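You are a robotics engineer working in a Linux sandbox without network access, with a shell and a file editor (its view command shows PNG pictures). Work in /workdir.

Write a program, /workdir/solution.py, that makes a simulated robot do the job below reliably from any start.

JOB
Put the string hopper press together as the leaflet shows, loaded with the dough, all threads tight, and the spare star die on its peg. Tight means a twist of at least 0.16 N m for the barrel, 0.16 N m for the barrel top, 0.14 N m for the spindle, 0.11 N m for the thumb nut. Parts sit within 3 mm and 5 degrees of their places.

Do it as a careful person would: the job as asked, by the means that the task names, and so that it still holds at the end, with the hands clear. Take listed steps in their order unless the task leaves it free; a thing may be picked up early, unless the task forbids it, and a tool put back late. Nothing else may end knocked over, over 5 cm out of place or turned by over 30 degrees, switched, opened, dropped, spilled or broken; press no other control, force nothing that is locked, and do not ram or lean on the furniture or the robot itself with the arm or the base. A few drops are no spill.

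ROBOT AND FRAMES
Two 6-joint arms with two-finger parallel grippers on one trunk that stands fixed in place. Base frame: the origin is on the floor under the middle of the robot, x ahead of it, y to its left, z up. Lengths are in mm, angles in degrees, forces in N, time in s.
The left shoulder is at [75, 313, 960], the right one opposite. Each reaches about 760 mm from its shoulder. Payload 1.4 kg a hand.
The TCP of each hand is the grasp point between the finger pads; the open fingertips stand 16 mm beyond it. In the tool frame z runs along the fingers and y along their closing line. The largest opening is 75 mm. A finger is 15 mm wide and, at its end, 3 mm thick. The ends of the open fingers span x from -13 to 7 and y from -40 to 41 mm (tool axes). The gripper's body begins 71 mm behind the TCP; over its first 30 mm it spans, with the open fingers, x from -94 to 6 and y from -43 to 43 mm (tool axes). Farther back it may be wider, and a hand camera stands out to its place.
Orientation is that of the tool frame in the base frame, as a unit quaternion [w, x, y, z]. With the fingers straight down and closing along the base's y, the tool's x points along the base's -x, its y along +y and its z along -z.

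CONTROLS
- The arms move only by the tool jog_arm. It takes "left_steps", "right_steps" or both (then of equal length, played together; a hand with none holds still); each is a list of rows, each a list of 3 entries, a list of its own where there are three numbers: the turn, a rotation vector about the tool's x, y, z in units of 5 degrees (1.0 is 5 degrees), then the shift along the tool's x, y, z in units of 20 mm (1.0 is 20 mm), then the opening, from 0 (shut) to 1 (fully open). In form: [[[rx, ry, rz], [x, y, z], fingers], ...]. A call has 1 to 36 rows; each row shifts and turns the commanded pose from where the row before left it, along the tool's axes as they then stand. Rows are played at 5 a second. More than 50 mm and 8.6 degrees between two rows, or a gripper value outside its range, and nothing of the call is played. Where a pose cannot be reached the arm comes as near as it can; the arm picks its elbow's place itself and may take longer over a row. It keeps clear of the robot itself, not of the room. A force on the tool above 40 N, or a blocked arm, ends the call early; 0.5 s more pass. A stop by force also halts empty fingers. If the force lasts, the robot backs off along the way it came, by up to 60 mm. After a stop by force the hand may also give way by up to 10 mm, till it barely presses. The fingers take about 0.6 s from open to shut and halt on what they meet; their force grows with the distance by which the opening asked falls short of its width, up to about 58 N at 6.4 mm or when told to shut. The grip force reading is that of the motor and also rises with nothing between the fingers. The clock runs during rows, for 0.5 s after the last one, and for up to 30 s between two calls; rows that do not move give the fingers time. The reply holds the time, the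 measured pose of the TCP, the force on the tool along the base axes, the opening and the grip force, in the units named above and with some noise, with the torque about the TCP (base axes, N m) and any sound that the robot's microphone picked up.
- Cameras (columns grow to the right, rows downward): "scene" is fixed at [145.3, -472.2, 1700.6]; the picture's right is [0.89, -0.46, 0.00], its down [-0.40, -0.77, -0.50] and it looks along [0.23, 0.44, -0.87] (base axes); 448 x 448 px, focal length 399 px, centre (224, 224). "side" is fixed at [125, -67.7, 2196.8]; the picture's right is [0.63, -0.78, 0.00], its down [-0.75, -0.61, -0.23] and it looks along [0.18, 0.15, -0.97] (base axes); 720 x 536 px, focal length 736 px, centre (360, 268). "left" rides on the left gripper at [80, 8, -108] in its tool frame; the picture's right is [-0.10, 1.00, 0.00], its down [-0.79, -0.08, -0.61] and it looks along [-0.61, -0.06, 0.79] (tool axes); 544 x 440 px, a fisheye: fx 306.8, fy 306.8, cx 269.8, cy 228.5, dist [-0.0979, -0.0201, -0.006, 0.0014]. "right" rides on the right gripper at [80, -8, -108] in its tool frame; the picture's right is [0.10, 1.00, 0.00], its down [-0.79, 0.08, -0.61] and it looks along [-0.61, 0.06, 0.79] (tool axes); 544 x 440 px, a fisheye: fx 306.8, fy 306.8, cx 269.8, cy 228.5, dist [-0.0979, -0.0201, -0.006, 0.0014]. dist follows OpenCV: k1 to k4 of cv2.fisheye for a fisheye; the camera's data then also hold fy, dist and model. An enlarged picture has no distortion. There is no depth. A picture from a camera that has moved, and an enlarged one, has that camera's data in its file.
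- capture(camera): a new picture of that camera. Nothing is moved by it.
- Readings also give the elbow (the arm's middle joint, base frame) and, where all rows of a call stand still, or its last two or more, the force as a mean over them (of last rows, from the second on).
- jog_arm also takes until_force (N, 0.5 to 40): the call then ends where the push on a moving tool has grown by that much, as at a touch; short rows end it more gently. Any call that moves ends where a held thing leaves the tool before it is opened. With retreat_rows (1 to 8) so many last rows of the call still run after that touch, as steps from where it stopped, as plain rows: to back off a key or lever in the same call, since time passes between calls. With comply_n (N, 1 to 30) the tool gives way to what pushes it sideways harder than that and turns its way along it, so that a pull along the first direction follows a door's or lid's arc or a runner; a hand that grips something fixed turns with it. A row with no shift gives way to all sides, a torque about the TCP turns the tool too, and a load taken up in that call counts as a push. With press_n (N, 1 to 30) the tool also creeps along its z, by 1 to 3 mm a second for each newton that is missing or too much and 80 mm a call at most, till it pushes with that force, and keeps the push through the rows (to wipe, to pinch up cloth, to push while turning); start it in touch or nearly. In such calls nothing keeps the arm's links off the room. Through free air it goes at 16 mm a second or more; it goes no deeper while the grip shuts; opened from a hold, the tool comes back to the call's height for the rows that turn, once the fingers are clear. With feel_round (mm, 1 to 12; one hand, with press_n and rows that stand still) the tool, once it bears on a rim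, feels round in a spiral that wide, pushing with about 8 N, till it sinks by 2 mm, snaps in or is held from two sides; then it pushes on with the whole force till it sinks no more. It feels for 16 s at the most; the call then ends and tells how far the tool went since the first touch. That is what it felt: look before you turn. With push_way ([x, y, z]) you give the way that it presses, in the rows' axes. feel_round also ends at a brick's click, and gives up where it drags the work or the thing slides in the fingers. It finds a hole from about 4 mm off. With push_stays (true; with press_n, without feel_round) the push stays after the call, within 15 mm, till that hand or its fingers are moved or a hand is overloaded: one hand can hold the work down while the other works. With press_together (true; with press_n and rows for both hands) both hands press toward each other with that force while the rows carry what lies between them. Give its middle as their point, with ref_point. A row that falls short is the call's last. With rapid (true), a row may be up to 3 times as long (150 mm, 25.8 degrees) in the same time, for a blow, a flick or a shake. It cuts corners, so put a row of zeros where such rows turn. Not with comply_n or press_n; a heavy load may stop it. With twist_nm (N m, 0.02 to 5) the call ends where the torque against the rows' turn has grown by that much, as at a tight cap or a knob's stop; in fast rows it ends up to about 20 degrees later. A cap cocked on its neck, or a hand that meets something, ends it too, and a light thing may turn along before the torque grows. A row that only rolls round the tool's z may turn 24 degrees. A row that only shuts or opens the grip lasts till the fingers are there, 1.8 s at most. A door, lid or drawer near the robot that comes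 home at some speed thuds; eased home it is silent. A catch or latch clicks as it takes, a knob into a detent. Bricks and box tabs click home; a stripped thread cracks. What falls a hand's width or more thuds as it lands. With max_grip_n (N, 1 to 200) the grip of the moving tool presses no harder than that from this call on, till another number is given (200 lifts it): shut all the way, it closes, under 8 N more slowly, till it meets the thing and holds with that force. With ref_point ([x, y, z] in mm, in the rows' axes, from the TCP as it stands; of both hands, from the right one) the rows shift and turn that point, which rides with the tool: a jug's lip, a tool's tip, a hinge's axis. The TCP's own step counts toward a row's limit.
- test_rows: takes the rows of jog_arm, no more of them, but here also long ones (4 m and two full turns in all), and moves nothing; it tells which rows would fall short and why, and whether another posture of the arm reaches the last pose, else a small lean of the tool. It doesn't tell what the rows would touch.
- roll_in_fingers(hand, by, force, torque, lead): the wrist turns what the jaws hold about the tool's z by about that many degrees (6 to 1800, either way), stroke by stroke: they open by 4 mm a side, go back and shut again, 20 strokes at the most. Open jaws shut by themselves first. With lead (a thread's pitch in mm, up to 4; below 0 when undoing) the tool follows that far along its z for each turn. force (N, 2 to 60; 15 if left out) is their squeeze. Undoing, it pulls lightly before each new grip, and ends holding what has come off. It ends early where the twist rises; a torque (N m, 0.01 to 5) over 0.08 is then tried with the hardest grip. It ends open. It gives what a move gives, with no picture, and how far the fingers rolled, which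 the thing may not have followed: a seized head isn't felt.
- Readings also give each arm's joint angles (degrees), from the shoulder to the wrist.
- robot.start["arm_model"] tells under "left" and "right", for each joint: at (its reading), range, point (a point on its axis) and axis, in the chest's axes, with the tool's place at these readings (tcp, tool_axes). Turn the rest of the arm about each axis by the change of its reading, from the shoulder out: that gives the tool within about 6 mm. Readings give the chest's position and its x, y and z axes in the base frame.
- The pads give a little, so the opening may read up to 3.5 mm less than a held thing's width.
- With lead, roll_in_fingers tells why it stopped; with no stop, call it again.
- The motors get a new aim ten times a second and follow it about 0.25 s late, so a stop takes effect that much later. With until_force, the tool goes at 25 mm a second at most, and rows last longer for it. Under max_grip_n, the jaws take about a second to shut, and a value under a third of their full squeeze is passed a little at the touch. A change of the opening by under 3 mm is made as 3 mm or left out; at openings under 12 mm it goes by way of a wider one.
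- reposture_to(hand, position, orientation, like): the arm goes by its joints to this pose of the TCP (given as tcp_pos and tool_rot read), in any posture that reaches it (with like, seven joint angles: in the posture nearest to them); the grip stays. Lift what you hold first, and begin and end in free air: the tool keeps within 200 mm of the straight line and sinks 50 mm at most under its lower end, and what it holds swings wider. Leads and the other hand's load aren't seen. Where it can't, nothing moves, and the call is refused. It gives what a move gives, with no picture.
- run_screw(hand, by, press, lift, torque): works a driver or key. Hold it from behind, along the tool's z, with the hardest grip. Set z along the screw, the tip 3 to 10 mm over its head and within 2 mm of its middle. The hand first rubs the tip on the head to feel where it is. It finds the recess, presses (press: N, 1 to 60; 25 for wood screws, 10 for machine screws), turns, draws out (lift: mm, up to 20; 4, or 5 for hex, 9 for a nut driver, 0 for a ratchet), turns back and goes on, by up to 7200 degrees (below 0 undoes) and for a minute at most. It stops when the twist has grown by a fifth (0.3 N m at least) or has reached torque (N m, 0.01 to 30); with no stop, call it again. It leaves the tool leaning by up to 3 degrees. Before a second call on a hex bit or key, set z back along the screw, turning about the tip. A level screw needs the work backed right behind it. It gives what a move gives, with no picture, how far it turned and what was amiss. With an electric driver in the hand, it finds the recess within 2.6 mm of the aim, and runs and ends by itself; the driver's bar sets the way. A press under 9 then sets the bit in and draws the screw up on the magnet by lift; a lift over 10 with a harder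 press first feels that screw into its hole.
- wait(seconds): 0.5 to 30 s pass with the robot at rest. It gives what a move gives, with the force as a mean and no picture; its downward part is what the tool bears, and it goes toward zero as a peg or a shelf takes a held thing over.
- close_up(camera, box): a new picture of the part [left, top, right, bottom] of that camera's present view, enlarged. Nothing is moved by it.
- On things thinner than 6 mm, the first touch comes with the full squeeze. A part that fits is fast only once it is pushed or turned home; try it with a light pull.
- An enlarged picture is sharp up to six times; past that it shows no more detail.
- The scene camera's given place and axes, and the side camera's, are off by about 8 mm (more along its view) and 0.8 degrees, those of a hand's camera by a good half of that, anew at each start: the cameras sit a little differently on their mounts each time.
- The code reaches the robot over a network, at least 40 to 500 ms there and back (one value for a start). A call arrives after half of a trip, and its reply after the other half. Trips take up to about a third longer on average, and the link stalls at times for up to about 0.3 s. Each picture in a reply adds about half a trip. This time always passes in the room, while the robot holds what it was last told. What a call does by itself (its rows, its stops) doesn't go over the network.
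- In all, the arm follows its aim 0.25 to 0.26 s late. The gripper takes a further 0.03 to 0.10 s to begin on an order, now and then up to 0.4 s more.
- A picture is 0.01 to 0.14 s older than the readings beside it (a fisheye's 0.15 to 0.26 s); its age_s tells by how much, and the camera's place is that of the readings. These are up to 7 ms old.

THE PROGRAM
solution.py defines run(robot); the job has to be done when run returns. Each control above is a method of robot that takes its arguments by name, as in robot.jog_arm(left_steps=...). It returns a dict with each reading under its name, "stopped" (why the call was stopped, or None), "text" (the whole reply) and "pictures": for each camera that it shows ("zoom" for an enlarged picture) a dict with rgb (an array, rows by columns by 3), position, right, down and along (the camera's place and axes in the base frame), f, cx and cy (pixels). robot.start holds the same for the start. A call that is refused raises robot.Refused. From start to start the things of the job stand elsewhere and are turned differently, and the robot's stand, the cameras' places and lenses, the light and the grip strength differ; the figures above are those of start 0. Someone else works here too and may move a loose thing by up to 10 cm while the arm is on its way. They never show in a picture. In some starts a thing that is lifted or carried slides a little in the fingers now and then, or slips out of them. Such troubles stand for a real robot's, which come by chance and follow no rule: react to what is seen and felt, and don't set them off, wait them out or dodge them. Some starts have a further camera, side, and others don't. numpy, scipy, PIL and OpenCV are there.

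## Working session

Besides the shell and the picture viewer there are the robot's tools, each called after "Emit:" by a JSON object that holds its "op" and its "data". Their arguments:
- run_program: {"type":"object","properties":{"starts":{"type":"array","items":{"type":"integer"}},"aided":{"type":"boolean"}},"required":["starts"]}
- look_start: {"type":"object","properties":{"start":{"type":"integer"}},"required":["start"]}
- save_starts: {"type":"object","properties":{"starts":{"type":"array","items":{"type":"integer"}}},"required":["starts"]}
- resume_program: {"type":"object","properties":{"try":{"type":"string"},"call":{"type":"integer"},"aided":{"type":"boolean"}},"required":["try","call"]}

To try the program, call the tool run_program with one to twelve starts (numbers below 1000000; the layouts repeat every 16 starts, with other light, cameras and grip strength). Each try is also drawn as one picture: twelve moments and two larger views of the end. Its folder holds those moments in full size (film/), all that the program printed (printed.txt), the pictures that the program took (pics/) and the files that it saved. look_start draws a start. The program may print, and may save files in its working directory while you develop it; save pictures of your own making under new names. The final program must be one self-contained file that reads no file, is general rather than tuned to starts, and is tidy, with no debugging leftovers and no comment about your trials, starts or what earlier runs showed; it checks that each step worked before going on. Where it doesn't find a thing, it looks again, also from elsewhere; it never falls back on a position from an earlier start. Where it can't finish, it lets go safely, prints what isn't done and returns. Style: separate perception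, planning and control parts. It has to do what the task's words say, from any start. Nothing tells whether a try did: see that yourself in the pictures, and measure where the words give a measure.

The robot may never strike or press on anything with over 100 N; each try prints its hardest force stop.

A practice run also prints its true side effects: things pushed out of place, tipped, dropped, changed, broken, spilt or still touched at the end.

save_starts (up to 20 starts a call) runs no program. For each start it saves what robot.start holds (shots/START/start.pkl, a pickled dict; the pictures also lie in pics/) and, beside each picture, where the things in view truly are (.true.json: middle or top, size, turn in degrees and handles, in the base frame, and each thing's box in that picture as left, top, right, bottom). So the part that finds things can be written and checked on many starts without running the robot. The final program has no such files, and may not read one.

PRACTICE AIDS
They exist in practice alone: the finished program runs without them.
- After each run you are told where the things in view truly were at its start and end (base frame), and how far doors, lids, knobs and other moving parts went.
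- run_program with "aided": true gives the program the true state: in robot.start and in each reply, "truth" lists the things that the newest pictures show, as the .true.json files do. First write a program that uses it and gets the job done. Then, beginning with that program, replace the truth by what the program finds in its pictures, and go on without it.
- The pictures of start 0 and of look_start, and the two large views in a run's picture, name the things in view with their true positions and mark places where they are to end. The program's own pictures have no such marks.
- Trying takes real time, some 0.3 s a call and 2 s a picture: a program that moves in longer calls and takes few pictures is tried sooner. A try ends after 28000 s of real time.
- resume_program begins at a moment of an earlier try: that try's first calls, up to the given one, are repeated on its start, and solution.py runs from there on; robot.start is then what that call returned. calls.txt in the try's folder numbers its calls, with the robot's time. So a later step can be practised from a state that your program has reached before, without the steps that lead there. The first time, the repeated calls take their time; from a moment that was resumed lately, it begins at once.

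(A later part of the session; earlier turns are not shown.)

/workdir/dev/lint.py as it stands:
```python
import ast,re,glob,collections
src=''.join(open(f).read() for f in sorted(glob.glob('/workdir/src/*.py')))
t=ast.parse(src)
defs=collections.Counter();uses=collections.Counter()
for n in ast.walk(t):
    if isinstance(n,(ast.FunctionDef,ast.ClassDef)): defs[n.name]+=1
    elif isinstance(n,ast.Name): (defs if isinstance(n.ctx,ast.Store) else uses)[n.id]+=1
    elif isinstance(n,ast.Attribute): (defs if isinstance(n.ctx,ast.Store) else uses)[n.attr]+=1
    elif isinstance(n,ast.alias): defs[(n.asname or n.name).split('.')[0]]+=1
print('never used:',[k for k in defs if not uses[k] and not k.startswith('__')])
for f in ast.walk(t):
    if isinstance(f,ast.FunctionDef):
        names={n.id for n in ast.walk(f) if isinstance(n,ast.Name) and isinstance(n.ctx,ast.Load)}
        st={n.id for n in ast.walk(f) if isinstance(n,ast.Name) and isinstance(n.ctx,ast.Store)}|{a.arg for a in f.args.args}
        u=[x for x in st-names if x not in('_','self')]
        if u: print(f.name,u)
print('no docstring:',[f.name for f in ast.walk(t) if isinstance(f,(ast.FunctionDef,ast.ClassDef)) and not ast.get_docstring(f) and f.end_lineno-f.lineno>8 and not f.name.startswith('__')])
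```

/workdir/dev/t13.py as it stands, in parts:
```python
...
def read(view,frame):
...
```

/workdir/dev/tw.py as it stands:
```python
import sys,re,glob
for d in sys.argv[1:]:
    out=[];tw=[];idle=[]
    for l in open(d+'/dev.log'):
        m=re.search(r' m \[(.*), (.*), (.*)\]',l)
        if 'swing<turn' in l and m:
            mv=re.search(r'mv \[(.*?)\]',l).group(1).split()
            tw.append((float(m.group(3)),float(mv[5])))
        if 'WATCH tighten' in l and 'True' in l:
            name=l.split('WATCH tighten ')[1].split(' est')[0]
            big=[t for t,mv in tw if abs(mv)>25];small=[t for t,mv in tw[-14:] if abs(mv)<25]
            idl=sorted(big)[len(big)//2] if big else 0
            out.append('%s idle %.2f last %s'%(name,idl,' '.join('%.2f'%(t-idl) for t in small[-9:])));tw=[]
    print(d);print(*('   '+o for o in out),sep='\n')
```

```bash
cd /workdir; for s in 68 74; do echo == $s; n=$(grep -n "WATCH tighten thumb nut.*True" runs/065_start$s/dev.log | cut -d: -f1); sed -n "$((n-34)),$((n))p" runs/065_start$s/dev.log | grep -v "^.*TEXT" | sed -e 's/ b \[[^]]*\]//' -e 's/  */ /g' | cut -c1-200; done
```

```text
== 68
[587] l swing<wind t1171 tip [363.2 134.8 978.4] lag [-0.22 0.59 -0.55 0.3 0.39 0.58] mv [ -3.04 1. -2.48 3.2 20.75 166.42] gap 36.4 0.0 f [-5.9 2.1 -3.4] m [-0.06, -0.04, -0.04]
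[588] fit fix_hand sup 0.90 d [ 0.68 -0.05 -0.16 -0.08 -0.04 0.07] sd [0.16 0.16 0.21 0.05 0.05 0.11]
[588] fit fix_height sup 0.88 d [ 0.01 0.09 -0.68 0.05 0.03 0. ] sd [0.14 0.17 0.26 0.23 0.22 0.01]
[588] WATCH see_thread thumb nut est z 242.4 off [-0. 0.] z 242 yaw 126 tilt 0 stand [372. 139.] 16 
[589] l settle<grip_anew t1172 tip [366.8 135. 976.4] lag [-0.03 0.88 -0.02 -0.14 0.51 0.02] mv [ 0.03 0.33 0.02 -0.78 0.74 -0.02] gap 36.4 0.1 f [-0.7 -0.4 0.8] m [-0.02, 0.08, 0.0]
[590] l relax<settle t1173 tip [366.3 134.9 976.7] lag [ 0. 0.05 0. -0.09 0.09 0. ] mv [-0. -0.05 -0. 0.09 -0.09 -0. ] gap 36.4 0.0 f [ 2.2 -1.4 1.7] m [0.02, 0.01, 0.04]
[591] l set_gap<close t1175 tip [366.3 134.9 976.7] lag [ 0. 0.05 0. -0.09 0.09 0. ] mv [0. 0. 0. 0. 0. 0.] gap 20.4 50.2 f [ 0.8 -0.5 1.1] m [0.05, -0.02, 0.03]
[592] l swing<turn t1180 tip [366.9 137. 976.4] lag [ 0.15 0.05 0.06 0.28 -0.1 -0.72] mv [ 1.73 -0.91 1.42 -9.73 -13.64 -97.46] gap 20.4 50.4 f [-1.3 0.1 0.8] m [0.03, -0.12, 0.07]
[593] l set_gap<run_down t1181 tip [366.8 136.8 976.4] lag [ 0.06 0.05 0.05 0.27 -0.13 -0.39] mv [ 0.09 -0. 0. 0.01 0.03 -0.33] gap 36.4 0.1 f [-2.3 1.2 -1.9] m [-0.02, -0.08, 0.05]
[594] l relax<grip_anew t1182 tip [367. 137. 976.5] lag [ 0.06 0. 0.02 0.01 0.01 -0.09] mv [-0.06 -0. -0.02 -0.01 -0.01 0.09] gap 36.4 0.1 f [0.3 0. 0.2] m [0.0, -0.01, 0.03]
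[595] l swing<wind t1185 tip [364.7 134.8 977.3] lag [-0.34 0.44 -0.54 0.45 0.25 0.2 ] mv [-1.06 0.55 -0.94 3.1 9.67 53.44] gap 36.4 0.0 f [-5.1 2.3 -3.3] m [-0.01, -0.06, -0.06]
[596] l settle<grip_anew t1186 tip [367.3 134.6 974.9] lag [-0.08 0.67 -0.03 -0.01 0.45 0.02] mv [ 0.08 0.4 0.03 -0.54 0.47 -0.02] gap 36.4 0.2 f [-1. 0.6 0.8] m [-0.05, 0.05, -0.06]
[597] l relax<settle t1187 tip [366.5 134.2 975.3] lag [-0.09 0.05 0.02 -0.11 0.06 0.07] mv [ 0.09 -0.05 -0.02 0.11 -0.06 -0.07] gap 36.4 0.1 f [-3.8 1.8 -3.4] m [-0.09, -0.09, -0.01]
[598] l set_gap<close t1189 tip [366.6 135.5 975.4] lag [-0.02 0.06 0.03 -0.24 -0.14 0.1 ] mv [-0.07 -0.01 -0.02 0.13 0.21 -0.03] gap 20.8 50.3 f [0.2 0.1 1.1] m [-0.08, -0.08, 0.0]
[599] l swing<turn t1190 tip [366.3 134.9 975.5] lag [ 0.06 -0.21 0.28 -0.49 -0.2 -0.65] mv [ 0.13 -0.02 0.02 -0.41 -0.69 -3.61] gap 20.8 50.2 f [ 1.2 -0.5 0.5] m [-0.02, -0.01, 0.06]
[600] l swing<turn t1191 tip [366.2 135.1 975.4] lag [-0.01 -0.18 0.23 -0.48 -0.39 -0.86] mv [ 0.19 -0.1 0.17 -0.49 -0.4 -3.67] gap 20.8 50.4 f [0.2 0.2 0.6] m [-0.05, 0.09, 0.09]
[601] l swing<turn t1192 tip [366.6 135.6 975.6] lag [ 0.25 -0.22 0.32 -0.51 -0.11 -0.59] mv [-0.11 -0.04 0.02 -0.39 -0.89 -4.13] gap 20.8 49.9 f [ 3.6 -2.5 2.5] m [0.08, 0.02, 0.09]
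[602] l swing<turn t1194 tip [366.5 135.5 975.6] lag [ 0.2 -0.3 0.43 -0.6 -0.11 -0.58] mv [ 0.17 0.01 -0. -0.29 -0.63 -3.87] gap 20.8 50.8 f [ 2.2 -1.5 1.6] m [0.1, 0.09, 0.06]
[603] l swing<turn t1195 tip [366.5 135.5 975.6] lag [ 0.2 -0.33 0.47 -0.6 -0.08 -0.4 ] mv [ 0.15 -0.04 0.06 -0.32 -0.68 -4.02] gap 20.8 50.5 f [ 3.4 -1.7 2.1] m [0.04, 0.02, 0.08]
[604] l swing<turn t1196 tip [366.4 135.7 975.4] lag [ 0.16 -0.12 0.18 -0.34 -0.26 -0.63] mv [ 0.18 -0.27 0.38 -0.53 -0.49 -3.6 ] gap 20.8 50.4 f [ 1.9 -0.7 1.2] m [0.07, 0.07, 0.11]
[605] l swing<turn t1197 tip [366.4 135.4 975.4] lag [ 0.06 -0.21 0.27 -0.36 -0.44 -0.78] mv [ 0.25 -0. 0.01 -0.2 -0.51 -3.68] gap 20.8 50.2 f [1.5 0.1 0.7] m [-0.1, 0.15, 0.07]
[606] l swing<turn t1198 tip [366.5 135.6 975.3] lag [ 0.18 -0.14 0.18 -0.24 -0.32 -0.89] mv [ 0. -0.13 0.18 -0.29 -0.82 -3.72] gap 20.8 50.6 f [ 2. -0.4 1.7] m [0.01, 0.09, 0.08]
[607] l swing<turn t1200 tip [366.5 135.6 975.3] lag [ 0.26 -0.19 0.22 -0.23 -0.27 -1.23] mv [ 0.03 -0.01 0.03 -0.11 -0.76 -3.48] gap 20.8 51.3 f [ 2.1 -1. 1.7] m [0.15, 0.02, 0.21]
[608] l swing<turn t1201 tip [366.6 135.6 975.3] lag [ 0.13 -0.15 0.2 -0.14 -0.4 -1.54] mv [ 0.14 -0.02 0.01 -0.06 -0.13 -1.6 ] gap 20.8 50.6 f [ 3.1 -1.6 3.2] m [0.01, 0.05, 0.2]
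[609] l swing<turn t1202 tip [366.5 135.7 975.3] lag [ 0.2 -0.18 0.22 -0.17 -0.38 -1.84] mv [-0. 0.01 0.01 0.01 -0.38 -1.61] gap 20.8 50.7 f [-0.5 0.4 -0. ] m [0.05, 0.02, 0.26]
[610] l swing<turn t1203 tip [366.6 135.7 975.4] lag [ 0.19 -0.16 0.23 -0.14 -0.42 -1.95] mv [ 0.07 -0.04 0.03 -0.05 -0.32 -1.8 ] gap 20.8 50.1 f [ 2.4 -1.3 1.5] m [0.03, 0.06, 0.28]
[611] l swing<turn t1204 tip [366.6 135.7 975.4] lag [ 0.18 -0.2 0.27 -0.16 -0.49 -2.17] mv [ 0.06 0.01 -0.02 0.01 -0.3 -1.7 ] gap 20.8 50.8 f [-0.4 0.2 0.4] m [-0.06, 0.01, 0.31]
[612] l swing<turn t1206 tip [366.7 135.6 975.4] lag [ 0.18 -0.23 0.31 -0.14 -0.45 -2.06] mv [ 0.05 0. -0. -0.01 -0.4 -2.02] gap 20.8 49.8 f [ 2.6 -1.2 1.3] m [-0.01, 0.02, 0.28]
[613] l swing<turn t1207 tip [366.6 135.6 975.4] lag [ 0.2 -0.23 0.32 -0.14 -0.29 -1.71] mv [ 0.03 -0.02 0.02 0.02 -0.52 -2.27] gap 20.8 50.3 f [ 0.2 0.4 -0. ] m [0.01, 0.0, 0.2]
[614] l swing<turn t1208 tip [366.9 135.5 975.5] lag [ 0.15 -0.25 0.36 -0.1 -0.37 -1.6 ] mv [ 0.11 -0. -0.02 0. -0.28 -2.02] gap 20.4 49.1 f [ 1.5 -0.2 0.9] m [-0.08, 0.0, 0.16]
[615] l swing<turn t1209 tip [367.1 135.3 975.4] lag [ 0.18 -0.29 0.38 -0.04 -0.19 -1.12] mv [ 0.02 0.01 0. -0.01 -0.54 -2.4 ] gap 20.4 48.7 f [ 1.6 -0.5 2. ] m [-0.01, 0.0, 0.13]
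[616] l swing<turn t1210 tip [367.4 135.2 975.5] lag [ 0.24 -0.29 0.4 0.01 -0.07 -1.13] mv [-0.01 -0.02 0.01 -0. -0.48 -1.91] gap 20.4 48.5 f [ 2.6 -1. 1.2] m [-0.03, 0.02, 0.19]
[617] l swing<turn t1212 tip [367.5 135. 975.6] lag [ 0.14 -0.29 0.43 0.06 -0.35 -1.66] mv [ 0.16 -0.01 -0. 0.02 -0.07 -1.38] gap 20.0 48.3 f [ 4.9 -1.8 3.4] m [-0.05, 0.05, 0.2]
[618] l swing<turn t1213 tip [367.6 135.3 975.4] lag [ 0.06 -0.16 0.25 -0. 0.31 0.26] mv [-0.02 -0.05 0.09 -0.09 0.13 0.27] gap 20.0 47.9 f [ 5.1 -1.5 3.5] m [-0.08, 0.19, -0.03]
[618] WATCH tighten thumb nut est z 242.1 off [-0. 0.] z 242 yaw -14 tilt 0 stand [372. 139.] 16 True
== 74
[789] r set_gap<run_down t1438 tip [382.9 -57.4 976.5] lag [ 0.1 0.53 -0.5 0.53 0.45 0.47] mv [-0. 0.38 -0.3 0.19 0.18 -0.02] gap 35.6 0.1 f [-4.4 -5.7 -3.3] m [0.1, 0.0, 0.07]
[790] r relax<grip_anew t1439 tip [383.2 -57.4 976.8] lag [0.04 0.03 0.01 0.07 0.02 0.09] mv [-0.04 -0.03 -0.01 -0.07 -0.02 -0.09] gap 35.6 0.1 f [-0.8 0. 0.5] m [0.02, 0.04, 0.0]
[791] r swing<wind t1444 tip [378.6 -54.8 977.9] lag [-0.13 0.86 -0.84 0.53 -0.23 -0.35] mv [ -10.15 0.18 -0.39 0.99 -49.98 -158.03] gap 35.6 0.1 f [-9.1 -3.8 -4.7] m [-0.05, -0.06, -0.05]
[792] r settle<grip_anew t1445 tip [379.2 -55.9 976. ] lag [-0.07 0.64 0.02 -0.05 0.4 -0.01] mv [ 0.07 0.24 -0.02 0.05 0.5 0.01] gap 35.6 0.1 f [-4.3 -1.8 -1.3] m [0.05, 0.01, -0.03]
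[793] r relax<settle t1446 tip [379.1 -55.6 976.6] lag [-0.05 0.03 0.08 -0.05 -0.01 -0.01] mv [ 0.05 -0.03 -0.08 0.05 0.01 0.01] gap 35.6 0.1 f [-0.5 -0.1 0.6] m [0.0, 0.01, -0.04]
[794] r set_gap<close t1447 tip [379.7 -55. 976.4] lag [-0.07 0.02 0.06 0.16 0. -0.03] mv [ 0.02 0.01 0.02 -0.21 -0.01 0.02] gap 20.7 42.4 f [1.8 1. 1.6] m [0.0, 0.07, -0.03]
[795] r swing<turn t1450 tip [381. -55.2 976.3] lag [ 0.18 -0.7 0.67 -0.5 0.66 0.89] mv [ 1.49 -9.33 13.89 -18.79 7.22 37.88] gap 20.7 42.4 f [6.6 3.3 3.5] m [-0.01, 0.09, 0.09]
[796] r set_gap<run_down t1452 tip [381.3 -55.8 976. ] lag [ 0.15 -0.74 0.69 -0.49 0.28 0.38] mv [ 0.04 0.04 -0.02 -0.01 0.38 0.51] gap 35.6 0.0 f [3.7 1.4 1.4] m [-0.03, 0.04, 0.05]
[797] r relax<grip_anew t1452 tip [381.6 -55.9 975.6] lag [ 0.07 -0.02 -0.06 0.08 0.09 0.02] mv [-0.07 0.02 0.06 -0.08 -0.09 -0.02] gap 35.6 0.1 f [ 0.3 0.3 -0.3] m [0.03, -0.02, 0.0]
[798] r swing<wind t1454 tip [378.8 -55.9 977.3] lag [ 0.07 0.95 -1.24 0.7 0.14 0.59] mv [ 4.86 12.26 -19.39 17.44 11.17 4.63] gap 35.6 0.1 f [-6.1 -5.8 -4.5] m [0.07, -0.03, 0.07]
[799] r set_gap<close t1456 tip [379.8 -56. 977.7] lag [ 0.12 0.8 -0.92 0.58 0.02 0.49] mv [-0.05 0.16 -0.32 0.12 0.12 0.1 ] gap 20.7 53.0 f [-5.4 -5. -0.7] m [0.12, -0.07, 0.05]
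[800] r swing<turn t1457 tip [380.3 -56.8 977.6] lag [ 0.01 -0. 0.02 -0.39 0.23 0.69] mv [-0.16 0.03 -0.01 -0.34 0.69 3.58] gap 20.7 52.2 f [-2.9 -3. -0.4] m [0.08, 0.06, 0.06]
[801] r swing<turn t1458 tip [380.4 -57. 977.8] lag [ 0.02 0.03 0.02 -0.4 0.22 0.78] mv [-0.11 -0.01 -0.01 -0.32 0.61 3.8 ] gap 20.7 52.9 f [1.6 0. 1.8] m [-0.03, 0.19, 0.1]
[802] r swing<turn t1459 tip [380.2 -56.6 977.8] lag [-0.07 0.04 0.01 -0.36 0.21 0.84] mv [-0.01 0.01 -0.01 -0.31 0.62 3.8 ] gap 20.7 52.9 f [3. 1.6 2.2] m [0.04, 0.25, 0.09]
[803] r swing<turn t1460 tip [380.3 -56.6 977.8] lag [-0.05 0.06 -0.02 -0.29 0.15 0.61] mv [-0.12 0.01 0. -0.29 0.7 4.09] gap 20.7 52.6 f [5.2 3.6 4.2] m [-0.02, 0.19, 0.1]
[804] r swing<turn t1462 tip [380.1 -56.4 977.7] lag [-0.09 0.06 -0.05 -0.25 0.22 0.76] mv [-0.07 0.02 0.01 -0.21 0.58 3.71] gap 20.7 52.8 f [-0. -0.4 1.4] m [0.06, 0.11, 0.09]
[805] r swing<turn t1463 tip [380. -56.6 977.7] lag [-0.1 0.1 -0.11 -0.19 0.15 0.68] mv [-0.1 -0.01 0.02 -0.17 0.73 3.92] gap 20.7 52.6 f [-2.9 -3. -0.2] m [0.06, 0.14, 0.09]
[806] r swing<turn t1464 tip [380.1 -57. 977.6] lag [-0.02 0.12 -0.16 -0.16 0.13 0.61] mv [-0.19 0. 0.02 -0.1 0.69 3.91] gap 20.7 52.1 f [-2.2 -2.9 0. ] m [0.09, 0.12, 0.13]
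[807] r swing<turn t1465 tip [379.8 -56.5 977.8] lag [-0.11 0.14 -0.16 -0.05 -0.01 0.65] mv [ 0.05 -0.02 -0. -0.06 0.37 1.88] gap 20.7 52.9 f [-1.3 -1.6 0. ] m [0.09, 0.18, 0.09]
[808] r swing<turn t1467 tip [379.9 -56.5 977.5] lag [-0.13 0.14 -0.2 -0.04 0.07 0.5 ] mv [-0.13 0.06 -0.02 -0.06 0.7 3.99] gap 20.7 52.5 f [-2.9 -3.1 -0.6] m [0.09, 0.22, 0.08]
[809] r swing<turn t1468 tip [380. -56.5 977.5] lag [-0.15 0.11 -0.16 -0.01 0.05 0.62] mv [-0.1 0.05 -0.08 0.03 0.7 3.7 ] gap 20.7 52.2 f [-6. -5.1 -1.4] m [0.16, 0.06, 0.1]
[810] r swing<turn t1469 tip [380.1 -56.6 977.5] lag [-0.06 0.07 -0.1 -0.01 0.19 0.83] mv [-0.2 0.07 -0.11 0.11 0.53 3.62] gap 20.7 52.4 f [-3.9 -3.8 -0.8] m [0.11, -0.04, 0.15]
[811] r swing<turn t1470 tip [380. -56.5 977.5] lag [-0.08 0.05 -0.07 -0.02 0.14 1.16] mv [-0.03 0.01 -0.03 0.05 0.28 1.58] gap 20.7 52.1 f [-4. -3.9 -0.4] m [0.1, -0.02, 0.17]
[812] r swing<turn t1472 tip [379.7 -56. 977.5] lag [-0.19 0.01 -0. -0.06 0.05 1.16] mv [ 0.06 0.05 -0.08 0.1 0.43 1.92] gap 20.7 52.8 f [-6.5 -6.1 -1.8] m [0.22, 0.02, 0.15]
[813] r swing<turn t1473 tip [380. -56.7 977.3] lag [-0.03 -0.12 0.16 -0.2 0.24 1.37] mv [-0.22 0.15 -0.19 0.22 0.15 1.7 ] gap 20.7 52.3 f [-4.5 -4.4 -0.3] m [0.05, -0.05, 0.18]
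[814] r swing<turn t1474 tip [379.8 -56.2 977.3] lag [-0.18 -0.14 0.16 -0.18 0.04 1.3 ] mv [ 0.09 0.02 -0.03 0.07 0.52 1.99] gap 20.7 52.3 f [-4.4 -4.3 -0.4] m [0.18, -0.01, 0.27]
[815] r swing<turn t1475 tip [380.3 -56.8 977.2] lag [-0.06 -0.22 0.27 -0.22 0.2 1.79] mv [-0.18 0.1 -0.14 0.15 0.17 1.43] gap 20.7 51.8 f [-3.6 -3.4 -0.8] m [0.07, -0.06, 0.23]
[816] r swing<turn t1476 tip [380.3 -56.7 977.3] lag [-0.03 -0.2 0.26 -0.2 0.23 1.48] mv [-0.1 0. -0.03 0.1 0.29 2.23] gap 20.5 50.9 f [-4. -3.9 -0.4] m [0.09, 0.01, 0.21]
[817] r swing<turn t1478 tip [380.5 -56.1 977.3] lag [-0.16 -0.18 0.24 -0.07 -0.1 1.05] mv [ 0.08 -0.01 -0.01 -0. 0.64 2.35] gap 20.2 50.4 f [-2.6 -2.6 -0.1] m [0.15, -0.02, 0.13]
[818] r swing<turn t1479 tip [380.5 -56.4 977.3] lag [-0.04 -0.17 0.22 -0.1 0.14 1.16] mv [-0.18 0.01 -0.01 0.16 0.1 1.81] gap 20.2 50.6 f [-3.5 -3.3 -0. ] m [0.09, -0.06, 0.16]
[819] r swing<turn t1480 tip [380.8 -56.4 977.4] lag [-0.12 -0.16 0.23 -0.02 -0.06 1.31] mv [ 0.03 0.01 -0.04 0.08 0.51 1.78] gap 20.2 50.3 f [-0.2 -1.1 0.7] m [0.09, 0.01, 0.16]
[820] r swing<turn t1481 tip [380.8 -56.7 977.2] lag [-0.09 -0.13 0.15 0.07 0.06 1.89] mv [-0.09 -0.02 0.05 0.07 0.19 1.34] gap 20.0 50.3 f [-3. -2.8 -0.1] m [0.12, -0.02, 0.23]
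[821] r swing<turn t1483 tip [380.9 -56.9 977.3] lag [-0.06 -0.12 0.15 0.09 0.13 2.27] mv [-0.09 0. -0.04 0.15 0.22 1.55] gap 20.0 50.4 f [-3.6 -3.2 0.2] m [0.1, -0.09, 0.27]
[822] r swing<turn t1484 tip [380.9 -56.6 977.5] lag [ 0.1 -0.19 0.29 -0.32 -0.35 0.25] mv [-0.05 -0. -0.04 -0.02 -0.22 -0.18] gap 20.0 50.2 f [1.6 1.6 1.3] m [-0.08, -0.02, -0.01]
[822] WATCH tighten thumb nut est z 242.1 off [-0. -0.] z 242 yaw -63 tilt 0 stand [386. -50.] -147 True
```

```bash
cd /workdir; cat src/*.py > solution.py; python3 -c "import ast;ast.parse(open('solution.py').read())"; python3 dev/lint.py; awk 'length>100' solution.py; md5sum solution.py; grep -n "truth\|open(" solution.py
```

```text
never used: ['run', '_']
edges ['eye']
hides ['eye']
no docstring: ['stand_shapes']
319eaef3ed3d4a29b9a45842636f7f40  solution.py
```

Emit:
{"op": "run_program", "data": {"starts": [66,67,69,71,60,61,62,63,75,90,84,88]}}

```text
start 66: the program ran to its end; ended at 1512 s after 880 calls; force stops 0; side effects: none; picture: runs/066_start66/film.png
truly, at the start (base frame, mm): press stand middle [490.0, 51.0, 761.0], turned 75.0 degrees; brass die middle [410.0, 252.0, 735.0], turned -91.0 degrees; star die middle [411.0, 357.0, 735.0], turned -91.0 degrees; dough roll middle [603.0, 370.0, 751.0], turned 15.0 degrees; piston middle [386.0, -155.0, 736.0], turned -92.0 degrees; cross handle middle [459.0, -208.0, 731.0], turned -92.0 degrees; barrel middle [541.0, -160.0, 765.0], turned -92.0 degrees; barrel top middle [563.0, 277.0, 742.0], turned 123.0 degrees; spindle middle [538.0, -265.0, 769.0], turned -92.0 degrees; thumb nut middle [383.0, -260.0, 736.0], turned -92.0 degrees; parts tray middle [459.0, -218.0, 733.0], turned -92.0 degrees; parts tray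 middle [476.0, 311.0, 727.0], turned -91.0 degrees
truly, at the end (base frame, mm): press stand middle [401.0, 29.0, 761.0], turned 74.0 degrees; brass die middle [408.0, 53.0, 800.0], turned -121.0 degrees; star die middle [383.0, -33.0, 741.0], turned -166.0 degrees; dough roll middle [410.0, 52.0, 829.0], turned -29.0 degrees; piston middle [408.0, 53.0, 868.0], turned -68.0 degrees; cross handle middle [408.0, 53.0, 961.0], turned -105.0 degrees; barrel middle [408.0, 53.0, 831.0], turned -3.0 degrees; barrel top middle [408.0, 53.0, 880.0], turned 146.0 degrees; spindle middle [408.0, 53.0, 927.0], turned -12.0 degrees; thumb nut middle [408.0, 53.0, 974.0], turned -37.0 degrees; parts tray middle [476.0, 311.0, 727.0], turned -91.0 degrees; parts tray middle [459.0, -218.0, 733.0], turned -92.0 degrees; yellow t-shirt middle [532.0, 650.0, 742.0], its own corners (two of the hem, then the upper outer ends) [[481.0, 627.0, 723.0], [536.0, 656.0, 722.0], [564.0, 588.0, 721.0], [488.0, 765.0, 721.0]], the middle of its top edge [577.0, 685.0, 722.0], 22% lying open
The press is together, and the star die is on its peg.

start 67: the program ran to its end; ended at 1483 s after 773 calls; force stops 0; side effects: none; picture: runs/066_start67/film.png
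truly, at the start (base frame, mm): press stand middle [533.0, 50.0, 761.0], turned -33.0 degrees; brass die middle [496.0, 263.0, 735.0], turned -86.0 degrees; star die middle [488.0, 367.0, 735.0], turned -86.0 degrees; dough roll middle [564.0, 280.0, 751.0], turned -79.0 degrees; piston middle [434.0, -164.0, 736.0], turned -88.0 degrees; cross handle middle [511.0, -210.0, 731.0], turned -88.0 degrees; barrel middle [589.0, -157.0, 765.0], turned -88.0 degrees; barrel top middle [652.0, 296.0, 742.0], turned -42.0 degrees; spindle middle [594.0, -262.0, 769.0], turned -88.0 degrees; thumb nut middle [439.0, -269.0, 736.0], turned -88.0 degrees; parts tray middle [556.0, 328.0, 727.0], turned -86.0 degrees; parts tray middle [512.0, -220.0, 733.0], turned -88.0 degrees
truly, at the end (base frame, mm): press stand middle [462.0, 17.0, 761.0], turned -38.0 degrees; brass die middle [481.0, 2.0, 800.0], turned -115.0 degrees; star die middle [410.0, 56.0, 741.0], turned -129.0 degrees; dough roll middle [483.0, 1.0, 829.0], turned -112.0 degrees; piston middle [481.0, 2.0, 868.0], turned -72.0 degrees; cross handle middle [481.0, 2.0, 961.0], turned -117.0 degrees; barrel middle [481.0, 2.0, 831.0], turned -38.0 degrees; barrel top middle [481.0, 2.0, 880.0], turned -38.0 degrees; spindle middle [481.0, 2.0, 927.0], turned -30.0 degrees; thumb nut middle [481.0, 2.0, 974.0], turned -47.0 degrees; parts tray middle [556.0, 328.0, 727.0], turned -86.0 degrees; parts tray middle [512.0, -220.0, 733.0], turned -88.0 degrees; yellow t-shirt middle [582.0, 650.0, 742.0], its own corners (two of the hem, then the upper outer ends) [[531.0, 626.0, 723.0], [586.0, 656.0, 722.0], [615.0, 588.0, 721.0], [538.0, 765.0, 721.0]], the middle of its top edge [628.0, 685.0, 722.0],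 22% lying open
The press is together, and the star die is on its peg.

start 69: the program ran to its end; ended at 1371 s after 728 calls; force stops 0; side effects: none; picture: runs/066_start69/film.png
truly, at the start (base frame, mm): press stand middle [537.0, -7.0, 761.0], turned -98.0 degrees; brass die middle [412.0, 218.0, 735.0], turned -96.0 degrees; star die middle [422.0, 322.0, 735.0], turned -96.0 degrees; dough roll middle [499.0, 330.0, 751.0], turned -174.0 degrees; piston middle [385.0, -200.0, 736.0], turned -89.0 degrees; cross handle middle [461.0, -248.0, 731.0], turned -89.0 degrees; barrel middle [539.0, -196.0, 765.0], turned -89.0 degrees; barrel top middle [482.0, 238.0, 742.0], turned -94.0 degrees; spindle middle [542.0, -301.0, 769.0], turned -89.0 degrees; thumb nut middle [387.0, -305.0, 736.0], turned -89.0 degrees; parts tray middle [461.0, -258.0, 733.0], turned -89.0 degrees; parts tray middle [482.0, 271.0, 727.0], turned -96.0 degrees
truly, at the end (base frame, mm): press stand middle [373.0, -20.0, 761.0], turned -96.0 degrees; brass die middle [370.0, -45.0, 800.0], turned -128.0 degrees; star die middle [379.0, 43.0, 741.0], turned 180.0 degrees; dough roll middle [370.0, -43.0, 829.0], turned 138.0 degrees; piston middle [371.0, -45.0, 868.0], turned -67.0 degrees; cross handle middle [370.0, -45.0, 961.0], turned -175.0 degrees; barrel middle [370.0, -45.0, 831.0], turned -5.0 degrees; barrel top middle [370.0, -45.0, 880.0], turned -70.0 degrees; spindle middle [370.0, -45.0, 927.0], turned 9.0 degrees; thumb nut middle [370.0, -45.0, 974.0], turned -6.0 degrees; parts tray middle [482.0, 271.0, 727.0], turned -96.0 degrees; parts tray middle [461.0, -258.0, 733.0], turned -89.0 degrees; yellow t-shirt middle [532.0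, 600.0, 742.0], its own corners (two of the hem, then the upper outer ends) [[481.0, 576.0, 723.0], [536.0, 606.0, 722.0], [565.0, 538.0, 721.0], [488.0, 715.0, 721.0]], the middle of its top edge [578.0, 635.0, 722.0], 22% lying open
The press is together, and the star die is on its peg.

start 71: the program ran to its end; ended at 3302 s after 2374 calls; force stops 0; side effects: none; picture: runs/066_start71/film.png
truly, at the start (base frame, mm): press stand middle [548.0, -3.0, 761.0], turned 130.0 degrees; brass die middle [441.0, 221.0, 735.0], turned -94.0 degrees; star die middle [449.0, 326.0, 735.0], turned -94.0 degrees; dough roll middle [569.0, 316.0, 751.0], turned -94.0 degrees; piston middle [403.0, -216.0, 736.0], turned -89.0 degrees; cross handle middle [479.0, -264.0, 731.0], turned -89.0 degrees; barrel middle [558.0, -213.0, 765.0], turned -89.0 degrees; barrel top middle [588.0, 246.0, 742.0], turned -8.0 degrees; spindle middle [560.0, -318.0, 769.0], turned -89.0 degrees; thumb nut middle [405.0, -321.0, 736.0], turned -89.0 degrees; parts tray middle [511.0, 276.0, 727.0], turned -94.0 degrees; yellow t-shirt middle [532.0, 600.0, 742.0], its own corners (two of the hem, then the upper outer ends) [[481.0, 576.0, 723.0], [536.0, 606.0, 722.0], [565.0, 538.0, 721.0], [488.0, 715.0, 721.0]], the middle of its top edge [578.0, 635.0, 722.0], 22% lying open; parts tray middle [479.0, -274.0, 733.0], turned -89.0 degrees
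truly, at the end (base frame, mm): press stand middle [386.0, -18.0, 761.0], turned 134.0 degrees; brass die middle [368.0, 0.0, 800.0], turned -131.0 degrees; star die middle [432.0, -63.0, 741.0], turned -146.0 degrees; dough roll middle [369.0, -2.0, 829.0], turned -147.0 degrees; piston middle [369.0, 0.0, 868.0], turned -66.0 degrees; cross handle middle [369.0, 0.0, 961.0], turned -172.0 degrees; barrel middle [369.0, 0.0, 831.0], turned -44.0 degrees; barrel top middle [369.0, 0.0, 880.0], turned 8.0 degrees; spindle middle [369.0, 0.0, 927.0], turned 8.0 degrees; thumb nut middle [369.0, 0.0, 974.0], turned -10.0 degrees; parts tray middle [479.0, -274.0, 733.0], turned -89.0 degrees; parts tray middle [511.0, 276.0, 727.0], turned -94.0 degrees; yellow t-shirt middle [532.0, 600.0, 742.0], its own corners (two of the hem, then the upper outer ends) [[481.0, 576.0, 723.0], [536.0, 606.0, 722.0], [565.0, 538.0, 721.0], [488.0, 715.0, 721.0]], the middle of its top edge [578.0, 635.0, 722.0], 22% lying open
Attempt 1 to fit the barrel top failed: the barrel top is not to be seen on its thread.
Attempt 2 to fit the barrel top failed: the barrel top is not to be seen on its thread.
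Attempt 3 to fit the barrel top failed: the barrel top is not to be seen on its thread.
Attempt 4 to fit the barrel top failed: the barrel top does not get tight.
Attempt 5 to fit the barrel top failed: the barrel top does not get tight.
The press is together, and the star die is on its peg.

start 60: the program ran to its end; ended at 1497 s after 769 calls; force stops 0; side effects: none; picture: runs/066_start60/film.png
truly, at the start (base frame, mm): press stand middle [497.0, 54.0, 761.0], turned 124.0 degrees; brass die middle [365.0, 255.0, 735.0], turned -90.0 degrees; star die middle [365.0, 360.0, 735.0], turned -90.0 degrees; dough roll middle [523.0, 376.0, 751.0], turned 178.0 degrees; piston middle [353.0, -154.0, 736.0], turned -93.0 degrees; cross handle middle [425.0, -208.0, 731.0], turned -93.0 degrees; barrel middle [508.0, -163.0, 765.0], turned -93.0 degrees; barrel top middle [485.0, 255.0, 742.0], turned -90.0 degrees; spindle middle [502.0, -268.0, 769.0], turned -93.0 degrees; thumb nut middle [347.0, -258.0, 736.0], turned -93.0 degrees; parts tray middle [430.0, 315.0, 727.0], turned -90.0 degrees; parts tray middle [424.0, -218.0, 733.0], turned -93.0 degrees
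truly, at the end (base frame, mm): press stand middle [351.0, 30.0, 761.0], turned 125.0 degrees; brass die middle [337.0, 50.0, 800.0], turned -124.0 degrees; star die middle [389.0, -23.0, 741.0], turned -147.0 degrees; dough roll middle [336.0, 50.0, 829.0], turned 145.0 degrees; piston middle [337.0, 51.0, 868.0], turned -22.0 degrees; cross handle middle [336.0, 50.0, 961.0], turned -172.0 degrees; barrel middle [337.0, 50.0, 831.0], turned 2.0 degrees; barrel top middle [337.0, 50.0, 880.0], turned -50.0 degrees; spindle middle [337.0, 50.0, 927.0], turned 10.0 degrees; thumb nut middle [337.0, 50.0, 974.0], turned -10.0 degrees; parts tray middle [430.0, 315.0, 727.0], turned -90.0 degrees; parts tray middle [424.0, -218.0, 733.0], turned -93.0 degrees; yellow t-shirt middle [482.0, 650.0, 742.0], its own corners (two of the hem, then the upper outer ends) [[431.0, 627.0, 723.0], [486.0, 656.0, 722.0], [515.0, 588.0, 721.0], [438.0, 765.0, 721.0]], the middle of its top edge [528.0, 685.0, 722.0], 22% lying open
Attempt 1 to fit the dough failed: a move was stopped: stopped in row 2 (left hand): the held thing left the tool; the commanded pose is now the measured one.
Attempt 1 to fit the spindle failed: the spindle is not as it was.
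The press is together, and the star die is on its peg.

start 61: the program ran to its end; ended at 1390 s after 684 calls; force stops 0; side effects: none; picture: runs/066_start61/film.png
truly, at the start (base frame, mm): press stand middle [530.0, -40.0, 761.0], turned 172.0 degrees; brass die middle [370.0, 173.0, 735.0], turned -92.0 degrees; star die middle [374.0, 278.0, 735.0], turned -92.0 degrees; dough roll middle [471.0, 287.0, 751.0], turned -19.0 degrees; piston middle [332.0, -216.0, 736.0], turned -92.0 degrees; cross handle middle [405.0, -269.0, 731.0], turned -92.0 degrees; barrel middle [487.0, -222.0, 765.0], turned -92.0 degrees; barrel top middle [543.0, 153.0, 742.0], turned -124.0 degrees; spindle middle [483.0, -327.0, 769.0], turned -92.0 degrees; thumb nut middle [328.0, -321.0, 736.0], turned -92.0 degrees; parts tray middle [405.0, -279.0, 733.0], turned -92.0 degrees; yellow t-shirt middle [482.0, 550.0, 742.0], its own corners (two of the hem, then the upper outer ends) [[431.0, 527.0, 723.0], [486.0, 556.0, 722.0], [515.0, 488.0, 721.0], [438.0, 665.0, 721.0]], the middle of its top edge [527.0, 585.0, 722.0], 22% lying open; parts tray middle [437.0, 231.0, 727.0], turned -92.0 degrees
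truly, at the end (base frame, mm): press stand middle [373.0, -22.0, 761.0], turned 176.0 degrees; brass die middle [348.0, -20.0, 800.0], turned -117.0 degrees; star die middle [436.0, -26.0, 741.0], turned -128.0 degrees; dough roll middle [349.0, -22.0, 829.0], turned -60.0 degrees; piston middle [348.0, -20.0, 868.0], turned -65.0 degrees; cross handle middle [348.0, -20.0, 961.0], turned -165.0 degrees; barrel middle [348.0, -20.0, 831.0], turned -1.0 degrees; barrel top middle [348.0, -20.0, 880.0], turned -106.0 degrees; spindle middle [348.0, -20.0, 927.0], turned 16.0 degrees; thumb nut middle [348.0, -20.0, 974.0], turned 2.0 degrees; parts tray middle [405.0, -279.0, 733.0], turned -92.0 degrees; yellow t-shirt middle [482.0, 550.0, 742.0], its own corners (two of the hem, then the upper outer ends) [[431.0, 527.0, 723.0], [486.0, 556.0, 722.0], [515.0, 488.0, 721.0], [438.0, 665.0, 721.0]], the middle of its top edge [527.0, 585.0, 722.0], 22% lying open; parts tray middle [437.0, 231.0, 727.0], turned -92.0 degrees
The press is together, and the star die is on its peg.

start 62: the program ran to its end; ended at 1361 s after 738 calls; force stops 0; side effects: none; picture: runs/066_start62/film.png
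truly, at the start (base frame, mm): press stand middle [543.0, 121.0, 761.0], turned -176.0 degrees; brass die middle [439.0, 294.0, 735.0], turned -88.0 degrees; star die middle [435.0, 399.0, 735.0], turned -88.0 degrees; dough roll middle [508.0, 376.0, 751.0], turned 164.0 degrees; piston middle [398.0, -116.0, 736.0], turned -89.0 degrees; cross handle middle [474.0, -165.0, 731.0], turned -89.0 degrees; barrel middle [553.0, -114.0, 765.0], turned -89.0 degrees; barrel top middle [586.0, 316.0, 742.0], turned 177.0 degrees; spindle middle [555.0, -219.0, 769.0], turned -89.0 degrees; thumb nut middle [400.0, -221.0, 736.0], turned -89.0 degrees; parts tray middle [502.0, 357.0, 727.0], turned -88.0 degrees; parts tray middle [474.0, -175.0, 733.0], turned -89.0 degrees
truly, at the end (base frame, mm): press stand middle [400.0, 60.0, 761.0], turned -167.0 degrees; brass die middle [376.0, 55.0, 800.0], turned -125.0 degrees; star die middle [462.0, 76.0, 741.0], turned -133.0 degrees; dough roll middle [374.0, 56.0, 829.0], turned 116.0 degrees; piston middle [376.0, 55.0, 868.0], turned -69.0 degrees; cross handle middle [375.0, 55.0, 961.0], turned -97.0 degrees; barrel middle [375.0, 55.0, 831.0], turned -3.0 degrees; barrel top middle [375.0, 55.0, 880.0], turned -167.0 degrees; spindle middle [375.0, 55.0, 927.0], turned -8.0 degrees; thumb nut middle [375.0, 55.0, 974.0], turned -19.0 degrees; parts tray middle [502.0, 357.0, 727.0], turned -88.0 degrees; parts tray middle [474.0, -175.0, 733.0], turned -89.0 degrees; yellow t-shirt middle [532.0, 700.0, 742.0], its own corners (two of the hem, then the upper outer ends) [[481.0, 676.0, 723.0], [536.0, 706.0, 722.0], [565.0, 638.0, 721.0], [488.0, 815.0, 721.0]], the middle of its top edge [578.0, 735.0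, 722.0], 22% lying open
The press is together, and the star die is on its peg.

start 63: the program ran to its end; ended at 1571 s after 711 calls; force stops 0; side effects: none; picture: runs/066_start63/film.png
truly, at the start (base frame, mm): press stand middle [529.0, 29.0, 761.0], turned 8.0 degrees; brass die middle [357.0, 268.0, 735.0], turned -89.0 degrees; star die middle [355.0, 373.0, 735.0], turned -89.0 degrees; dough roll middle [465.0, 353.0, 751.0], turned 18.0 degrees; piston middle [339.0, -168.0, 736.0], turned -86.0 degrees; cross handle middle [417.0, -212.0, 731.0], turned -86.0 degrees; barrel middle [494.0, -157.0, 765.0], turned -86.0 degrees; barrel top middle [477.0, 270.0, 742.0], turned -89.0 degrees; spindle middle [501.0, -262.0, 769.0], turned -86.0 degrees; thumb nut middle [346.0, -272.0, 736.0], turned -86.0 degrees; parts tray middle [418.0, -222.0, 733.0], turned -86.0 degrees; parts tray middle [421.0, 329.0, 727.0], turned -89.0 degrees
truly, at the end (base frame, mm): press stand middle [368.0, 1.0, 761.0], turned 11.0 degrees; brass die middle [392.0, 5.0, 800.0], turned -124.0 degrees; star die middle [305.0, -11.0, 741.0], turned 129.0 degrees; dough roll middle [393.0, 4.0, 829.0], turned -31.0 degrees; piston middle [393.0, 6.0, 868.0], turned -68.0 degrees; cross handle middle [393.0, 6.0, 961.0], turned -180.0 degrees; barrel middle [393.0, 6.0, 831.0], turned 1.0 degrees; barrel top middle [393.0, 6.0, 880.0], turned -72.0 degrees; spindle middle [393.0, 6.0, 927.0], turned 2.0 degrees; thumb nut middle [393.0, 6.0, 974.0], turned -28.0 degrees; parts tray middle [421.0, 329.0, 727.0], turned -89.0 degrees; parts tray middle [418.0, -222.0, 733.0], turned -86.0 degrees; yellow t-shirt middle [482.0, 650.0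, 742.0], its own corners (two of the hem, then the upper outer ends) [[431.0, 627.0, 723.0], [486.0, 656.0, 722.0], [515.0, 588.0, 721.0], [438.0, 765.0, 721.0]], the middle of its top edge [528.0, 685.0, 722.0], 22% lying open
The press is together, and the star die is on its peg.

start 75: the program ran to its end; ended at 1324 s after 716 calls; force stops 0; side effects: none; picture: runs/066_start75/film.png
truly, at the start (base frame, mm): press stand middle [514.0, 171.0, 761.0], turned 19.0 degrees; brass die middle [415.0, 355.0, 735.0], turned -90.0 degrees; star die middle [415.0, 460.0, 735.0], turned -90.0 degrees; dough roll middle [536.0, 488.0, 751.0], turned 91.0 degrees; piston middle [410.0, -51.0, 736.0], turned -89.0 degrees; cross handle middle [487.0, -99.0, 731.0], turned -89.0 degrees; barrel middle [565.0, -47.0, 765.0], turned -89.0 degrees; barrel top middle [530.0, 384.0, 742.0], turned -80.0 degrees; spindle middle [568.0, -152.0, 769.0], turned -89.0 degrees; thumb nut middle [413.0, -156.0, 736.0], turned -89.0 degrees; parts tray middle [480.0, 415.0, 727.0], turned -90.0 degrees; yellow t-shirt middle [532.0, 750.0, 742.0], its own corners (two of the hem, then the upper outer ends) [[481.0, 726.0, 723.0], [536.0, 756.0, 722.0], [565.0, 688.0, 721.0], [488.0, 865.0, 721.0]], the middle of its top edge [578.0, 785.0, 722.0], 22% lying open
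truly, at the end (base frame, mm): press stand middle [411.0, 134.0, 761.0], turned 19.0 degrees; brass die middle [434.0, 142.0, 800.0], turned -121.0 degrees; star die middle [350.0, 113.0, 741.0], turned -97.0 degrees; dough roll middle [435.0, 142.0, 829.0], turned 47.0 degrees; piston middle [435.0, 142.0, 868.0], turned -67.0 degrees; cross handle middle [435.0, 142.0, 961.0], turned -37.0 degrees; barrel middle [435.0, 142.0, 831.0], turned -17.0 degrees; barrel top middle [435.0, 142.0, 880.0], turned -61.0 degrees; spindle middle [435.0, 142.0, 927.0], turned -37.0 degrees; thumb nut middle [435.0, 142.0, 974.0], turned -20.0 degrees; parts tray middle [480.0, 415.0, 727.0], turned -90.0 degrees; parts tray middle [487.0, -109.0, 733.0], turned -89.0 degrees
The press is together, and the star die is on its peg.

start 90: the program ran to its end; ended at 1455 s after 737 calls; force stops 0; side effects: none; picture: runs/066_start90/film.png
truly, at the start (base frame, mm): press stand middle [582.0, -41.0, 761.0], turned -111.0 degrees; brass die middle [415.0, 155.0, 735.0], turned -90.0 degrees; star die middle [415.0, 260.0, 735.0], turned -90.0 degrees; dough roll middle [555.0, 287.0, 751.0], turned -38.0 degrees; piston middle [400.0, -246.0, 736.0], turned -88.0 degrees; cross handle middle [477.0, -293.0, 731.0], turned -88.0 degrees; barrel middle [555.0, -240.0, 765.0], turned -88.0 degrees; barrel top middle [590.0, 141.0, 742.0], turned 56.0 degrees; spindle middle [559.0, -345.0, 769.0], turned -88.0 degrees; thumb nut middle [404.0, -351.0, 736.0], turned -88.0 degrees; yellow t-shirt middle [532.0, 550.0, 742.0], its own corners (two of the hem, then the upper outer ends) [[481.0, 526.0, 723.0], [536.0, 556.0, 722.0], [565.0, 488.0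, 721.0], [488.0, 665.0, 721.0]], the middle of its top edge [577.0, 585.0, 722.0], 22% lying open; parts tray middle [480.0, 215.0, 727.0], turned -90.0 degrees; parts tray middle [477.0, -303.0, 733.0], turned -88.0 degrees
truly, at the end (base frame, mm): press stand middle [411.0, -27.0, 761.0], turned -124.0 degrees; brass die middle [397.0, -48.0, 800.0], turned -116.0 degrees; star die middle [447.0, 25.0, 741.0], turned -75.0 degrees; dough roll middle [396.0, -47.0, 829.0], turned -82.0 degrees; piston middle [397.0, -47.0, 868.0], turned -59.0 degrees; cross handle middle [397.0, -47.0, 961.0], turned 19.0 degrees; barrel middle [397.0, -48.0, 831.0], turned 3.0 degrees; barrel top middle [397.0, -48.0, 880.0], turned 67.0 degrees; spindle middle [397.0, -48.0, 927.0], turned 19.0 degrees; thumb nut middle [397.0, -48.0, 974.0], turned 36.0 degrees; parts tray middle [477.0, -303.0, 733.0], turned -88.0 degrees; yellow t-shirt middle [532.0, 550.0, 742.0], its own corners (two of the hem, then the upper outer ends) [[481.0, 526.0, 723.0], [536.0, 556.0, 722.0], [565.0, 488.0, 721.0], [488.0, 665.0, 721.0]], the middle of its top edge [577.0, 585.0, 722.0], 22% lying open; parts tray middle [480.0, 215.0, 727.0], turned -90.0 degrees
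Attempt 1 to fit the thumb nut failed: a move was stopped: stopped in row 6 (right hand): the held thing left the tool; the commanded pose is now the measured one.
The press is together, and the star die is on its peg.

start 84: the program ran to its end; ended at 1448 s after 704 calls; force stops 0; side effects: none; picture: runs/066_start84/film.png
truly, at the start (base frame, mm): press stand middle [437.0, 146.0, 761.0], turned 25.0 degrees; brass die middle [367.0, 351.0, 735.0], turned -89.0 degrees; star die middle [366.0, 456.0, 735.0], turned -89.0 degrees; dough roll middle [430.0, 410.0, 751.0], turned -108.0 degrees; piston middle [365.0, -53.0, 736.0], turned -90.0 degrees; cross handle middle [440.0, -104.0, 731.0], turned -90.0 degrees; barrel middle [520.0, -54.0, 765.0], turned -90.0 degrees; barrel top middle [526.0, 357.0, 742.0], turned -63.0 degrees; spindle middle [519.0, -159.0, 769.0], turned -90.0 degrees; thumb nut middle [364.0, -158.0, 736.0], turned -90.0 degrees; parts tray middle [431.0, 412.0, 727.0], turned -89.0 degrees; parts tray middle [440.0, -114.0, 733.0], turned -90.0 degrees
truly, at the end (base frame, mm): press stand middle [350.0, 143.0, 761.0], turned 28.0 degrees; brass die middle [372.0, 155.0, 800.0], turned -156.0 degrees; star die middle [293.0, 114.0, 741.0], turned 172.0 degrees; dough roll middle [374.0, 153.0, 829.0], turned -151.0 degrees; piston middle [373.0, 154.0, 868.0], turned -67.0 degrees; cross handle middle [373.0, 155.0, 954.0], turned -41.0 degrees; barrel middle [372.0, 155.0, 831.0], turned -19.0 degrees; barrel top middle [372.0, 155.0, 880.0], turned -38.0 degrees; spindle middle [372.0, 155.0, 927.0], turned -41.0 degrees; thumb nut middle [372.0, 155.0, 974.0], turned -25.0 degrees;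 parts tray middle [431.0, 412.0, 727.0], turned -89.0 degrees; parts tray middle [440.0, -114.0, 733.0], turned -90.0 degrees; yellow t-shirt middle [482.0, 750.0, 742.0], its own corners (two of the hem, then the upper outer ends) [[431.0, 727.0, 723.0], [486.0, 756.0, 722.0], [514.0, 688.0, 721.0], [438.0, 865.0, 721.0]], the middle of its top edge [527.0, 785.0, 722.0], 22% lying open
Attempt 1 to fit the cross handle failed: a move was stopped: stopped in row 5 (left hand): the held thing left the tool; the commanded pose is now the measured one.
The press is together, and the star die is on its peg.

start 88: the program ran to its end; ended at 1467 s after 822 calls; force stops 0; side effects: none; picture: runs/066_start88/film.png
truly, at the start (base frame, mm): press stand middle [573.0, 78.0, 761.0], turned 6.0 degrees; brass die middle [424.0, 261.0, 735.0], turned -87.0 degrees; star die middle [419.0, 366.0, 735.0], turned -87.0 degrees; dough roll middle [609.0, 389.0, 751.0], turned -113.0 degrees; piston middle [403.0, -140.0, 736.0], turned -96.0 degrees; cross handle middle [473.0, -198.0, 731.0], turned -96.0 degrees; barrel middle [558.0, -156.0, 765.0], turned -96.0 degrees; barrel top middle [518.0, 359.0, 742.0], turned 180.0 degrees; spindle middle [547.0, -260.0, 769.0], turned -96.0 degrees; thumb nut middle [393.0, -245.0, 736.0], turned -96.0 degrees; parts tray middle [472.0, -208.0, 733.0], turned -96.0 degrees; parts tray middle [486.0, 325.0, 727.0], turned -87.0 degrees
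truly, at the end (base frame, mm): press stand middle [406.0, 42.0, 761.0], turned 6.0 degrees; brass die middle [431.0, 45.0, 800.0], turned -116.0 degrees; star die middle [342.0, 36.0, 741.0], turned -112.0 degrees; dough roll middle [432.0, 43.0, 829.0], turned -159.0 degrees; piston middle [432.0, 44.0, 868.0], turned -78.0 degrees; cross handle middle [431.0, 44.0, 961.0], turned -121.0 degrees; barrel middle [431.0, 44.0, 831.0], turned -30.0 degrees; barrel top middle [431.0, 44.0, 880.0], turned -163.0 degrees; spindle middle [431.0, 44.0, 927.0], turned -33.0 degrees; thumb nut middle [431.0, 44.0, 974.0], turned -29.0 degrees; parts tray middle [486.0, 325.0, 727.0], turned -87.0 degrees; parts tray middle [472.0, -208.0, 733.0], turned -96.0 degrees; yellow t-shirt middle [532.0, 650.0, 742.0], its own corners (two of the hem, then the upper outer ends) [[481.0, 626.0, 723.0], [536.0, 656.0, 722.0], [565.0, 588.0, 721.0], [488.0, 765.0, 721.0]], the middle of its top edge [578.0, 685.0, 722.0], 22% lying open
Attempt 1 to fit the spindle failed: the spindle is not as it was.
The press is together, and the star die is on its peg.
```

```bash
cd /workdir; cat runs/066_start84/printed.txt | cut -c1-200; ls runs/066_start84/pics | grep png | tail -42 | tr '\n' ' '; echo; ls runs/066_start84/film; grep -n "" runs/066_start84/calls.txt | sed -n '1,3p'
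```

```text
Attempt 1 to fit the cross handle failed: a move was stopped: stopped in row 5 (left hand): the held thing left the tool; the commanded pose is now the measured one.
The press is together, and the star die is on its peg.
339_zoom.png 341_zoom.png 349_zoom.png 370_zoom.png 407_zoom.png 413_zoom.png 426_zoom.png 431_zoom.png 435_zoom.png 437_zoom.png 447_zoom.png 468_zoom.png 494_zoom.png 524_zoom.png 525_zoom.png 529_zoom.png 533_zoom.png 547_right.png 548_zoom.png 553_zoom.png 561_zoom.png 566_zoom.png 569_zoom.png 571_zoom.png 581_zoom.png 584_zoom.png 586_zoom.png 589_zoom.png 592_zoom.png 598_zoom.png 604_zoom.png 609_zoom.png 610_left.png 618_zoom.png 620_zoom.png 621_left.png 628_zoom.png 654_zoom.png 684_zoom.png 715_zoom.png 762_zoom.png 763_left.png 
00_0s.png
01_55s.png
02_89s.png
03_146s.png
04_212s.png
05_358s.png
06_491s.png
07_719s.png
08_847s.png
09_1043s.png
10_1226s.png
11_1448s.png
1:1 1.5 s reposture_to
2:2 3.9 s jog_arm
3:3 4.8 s reposture_to
```

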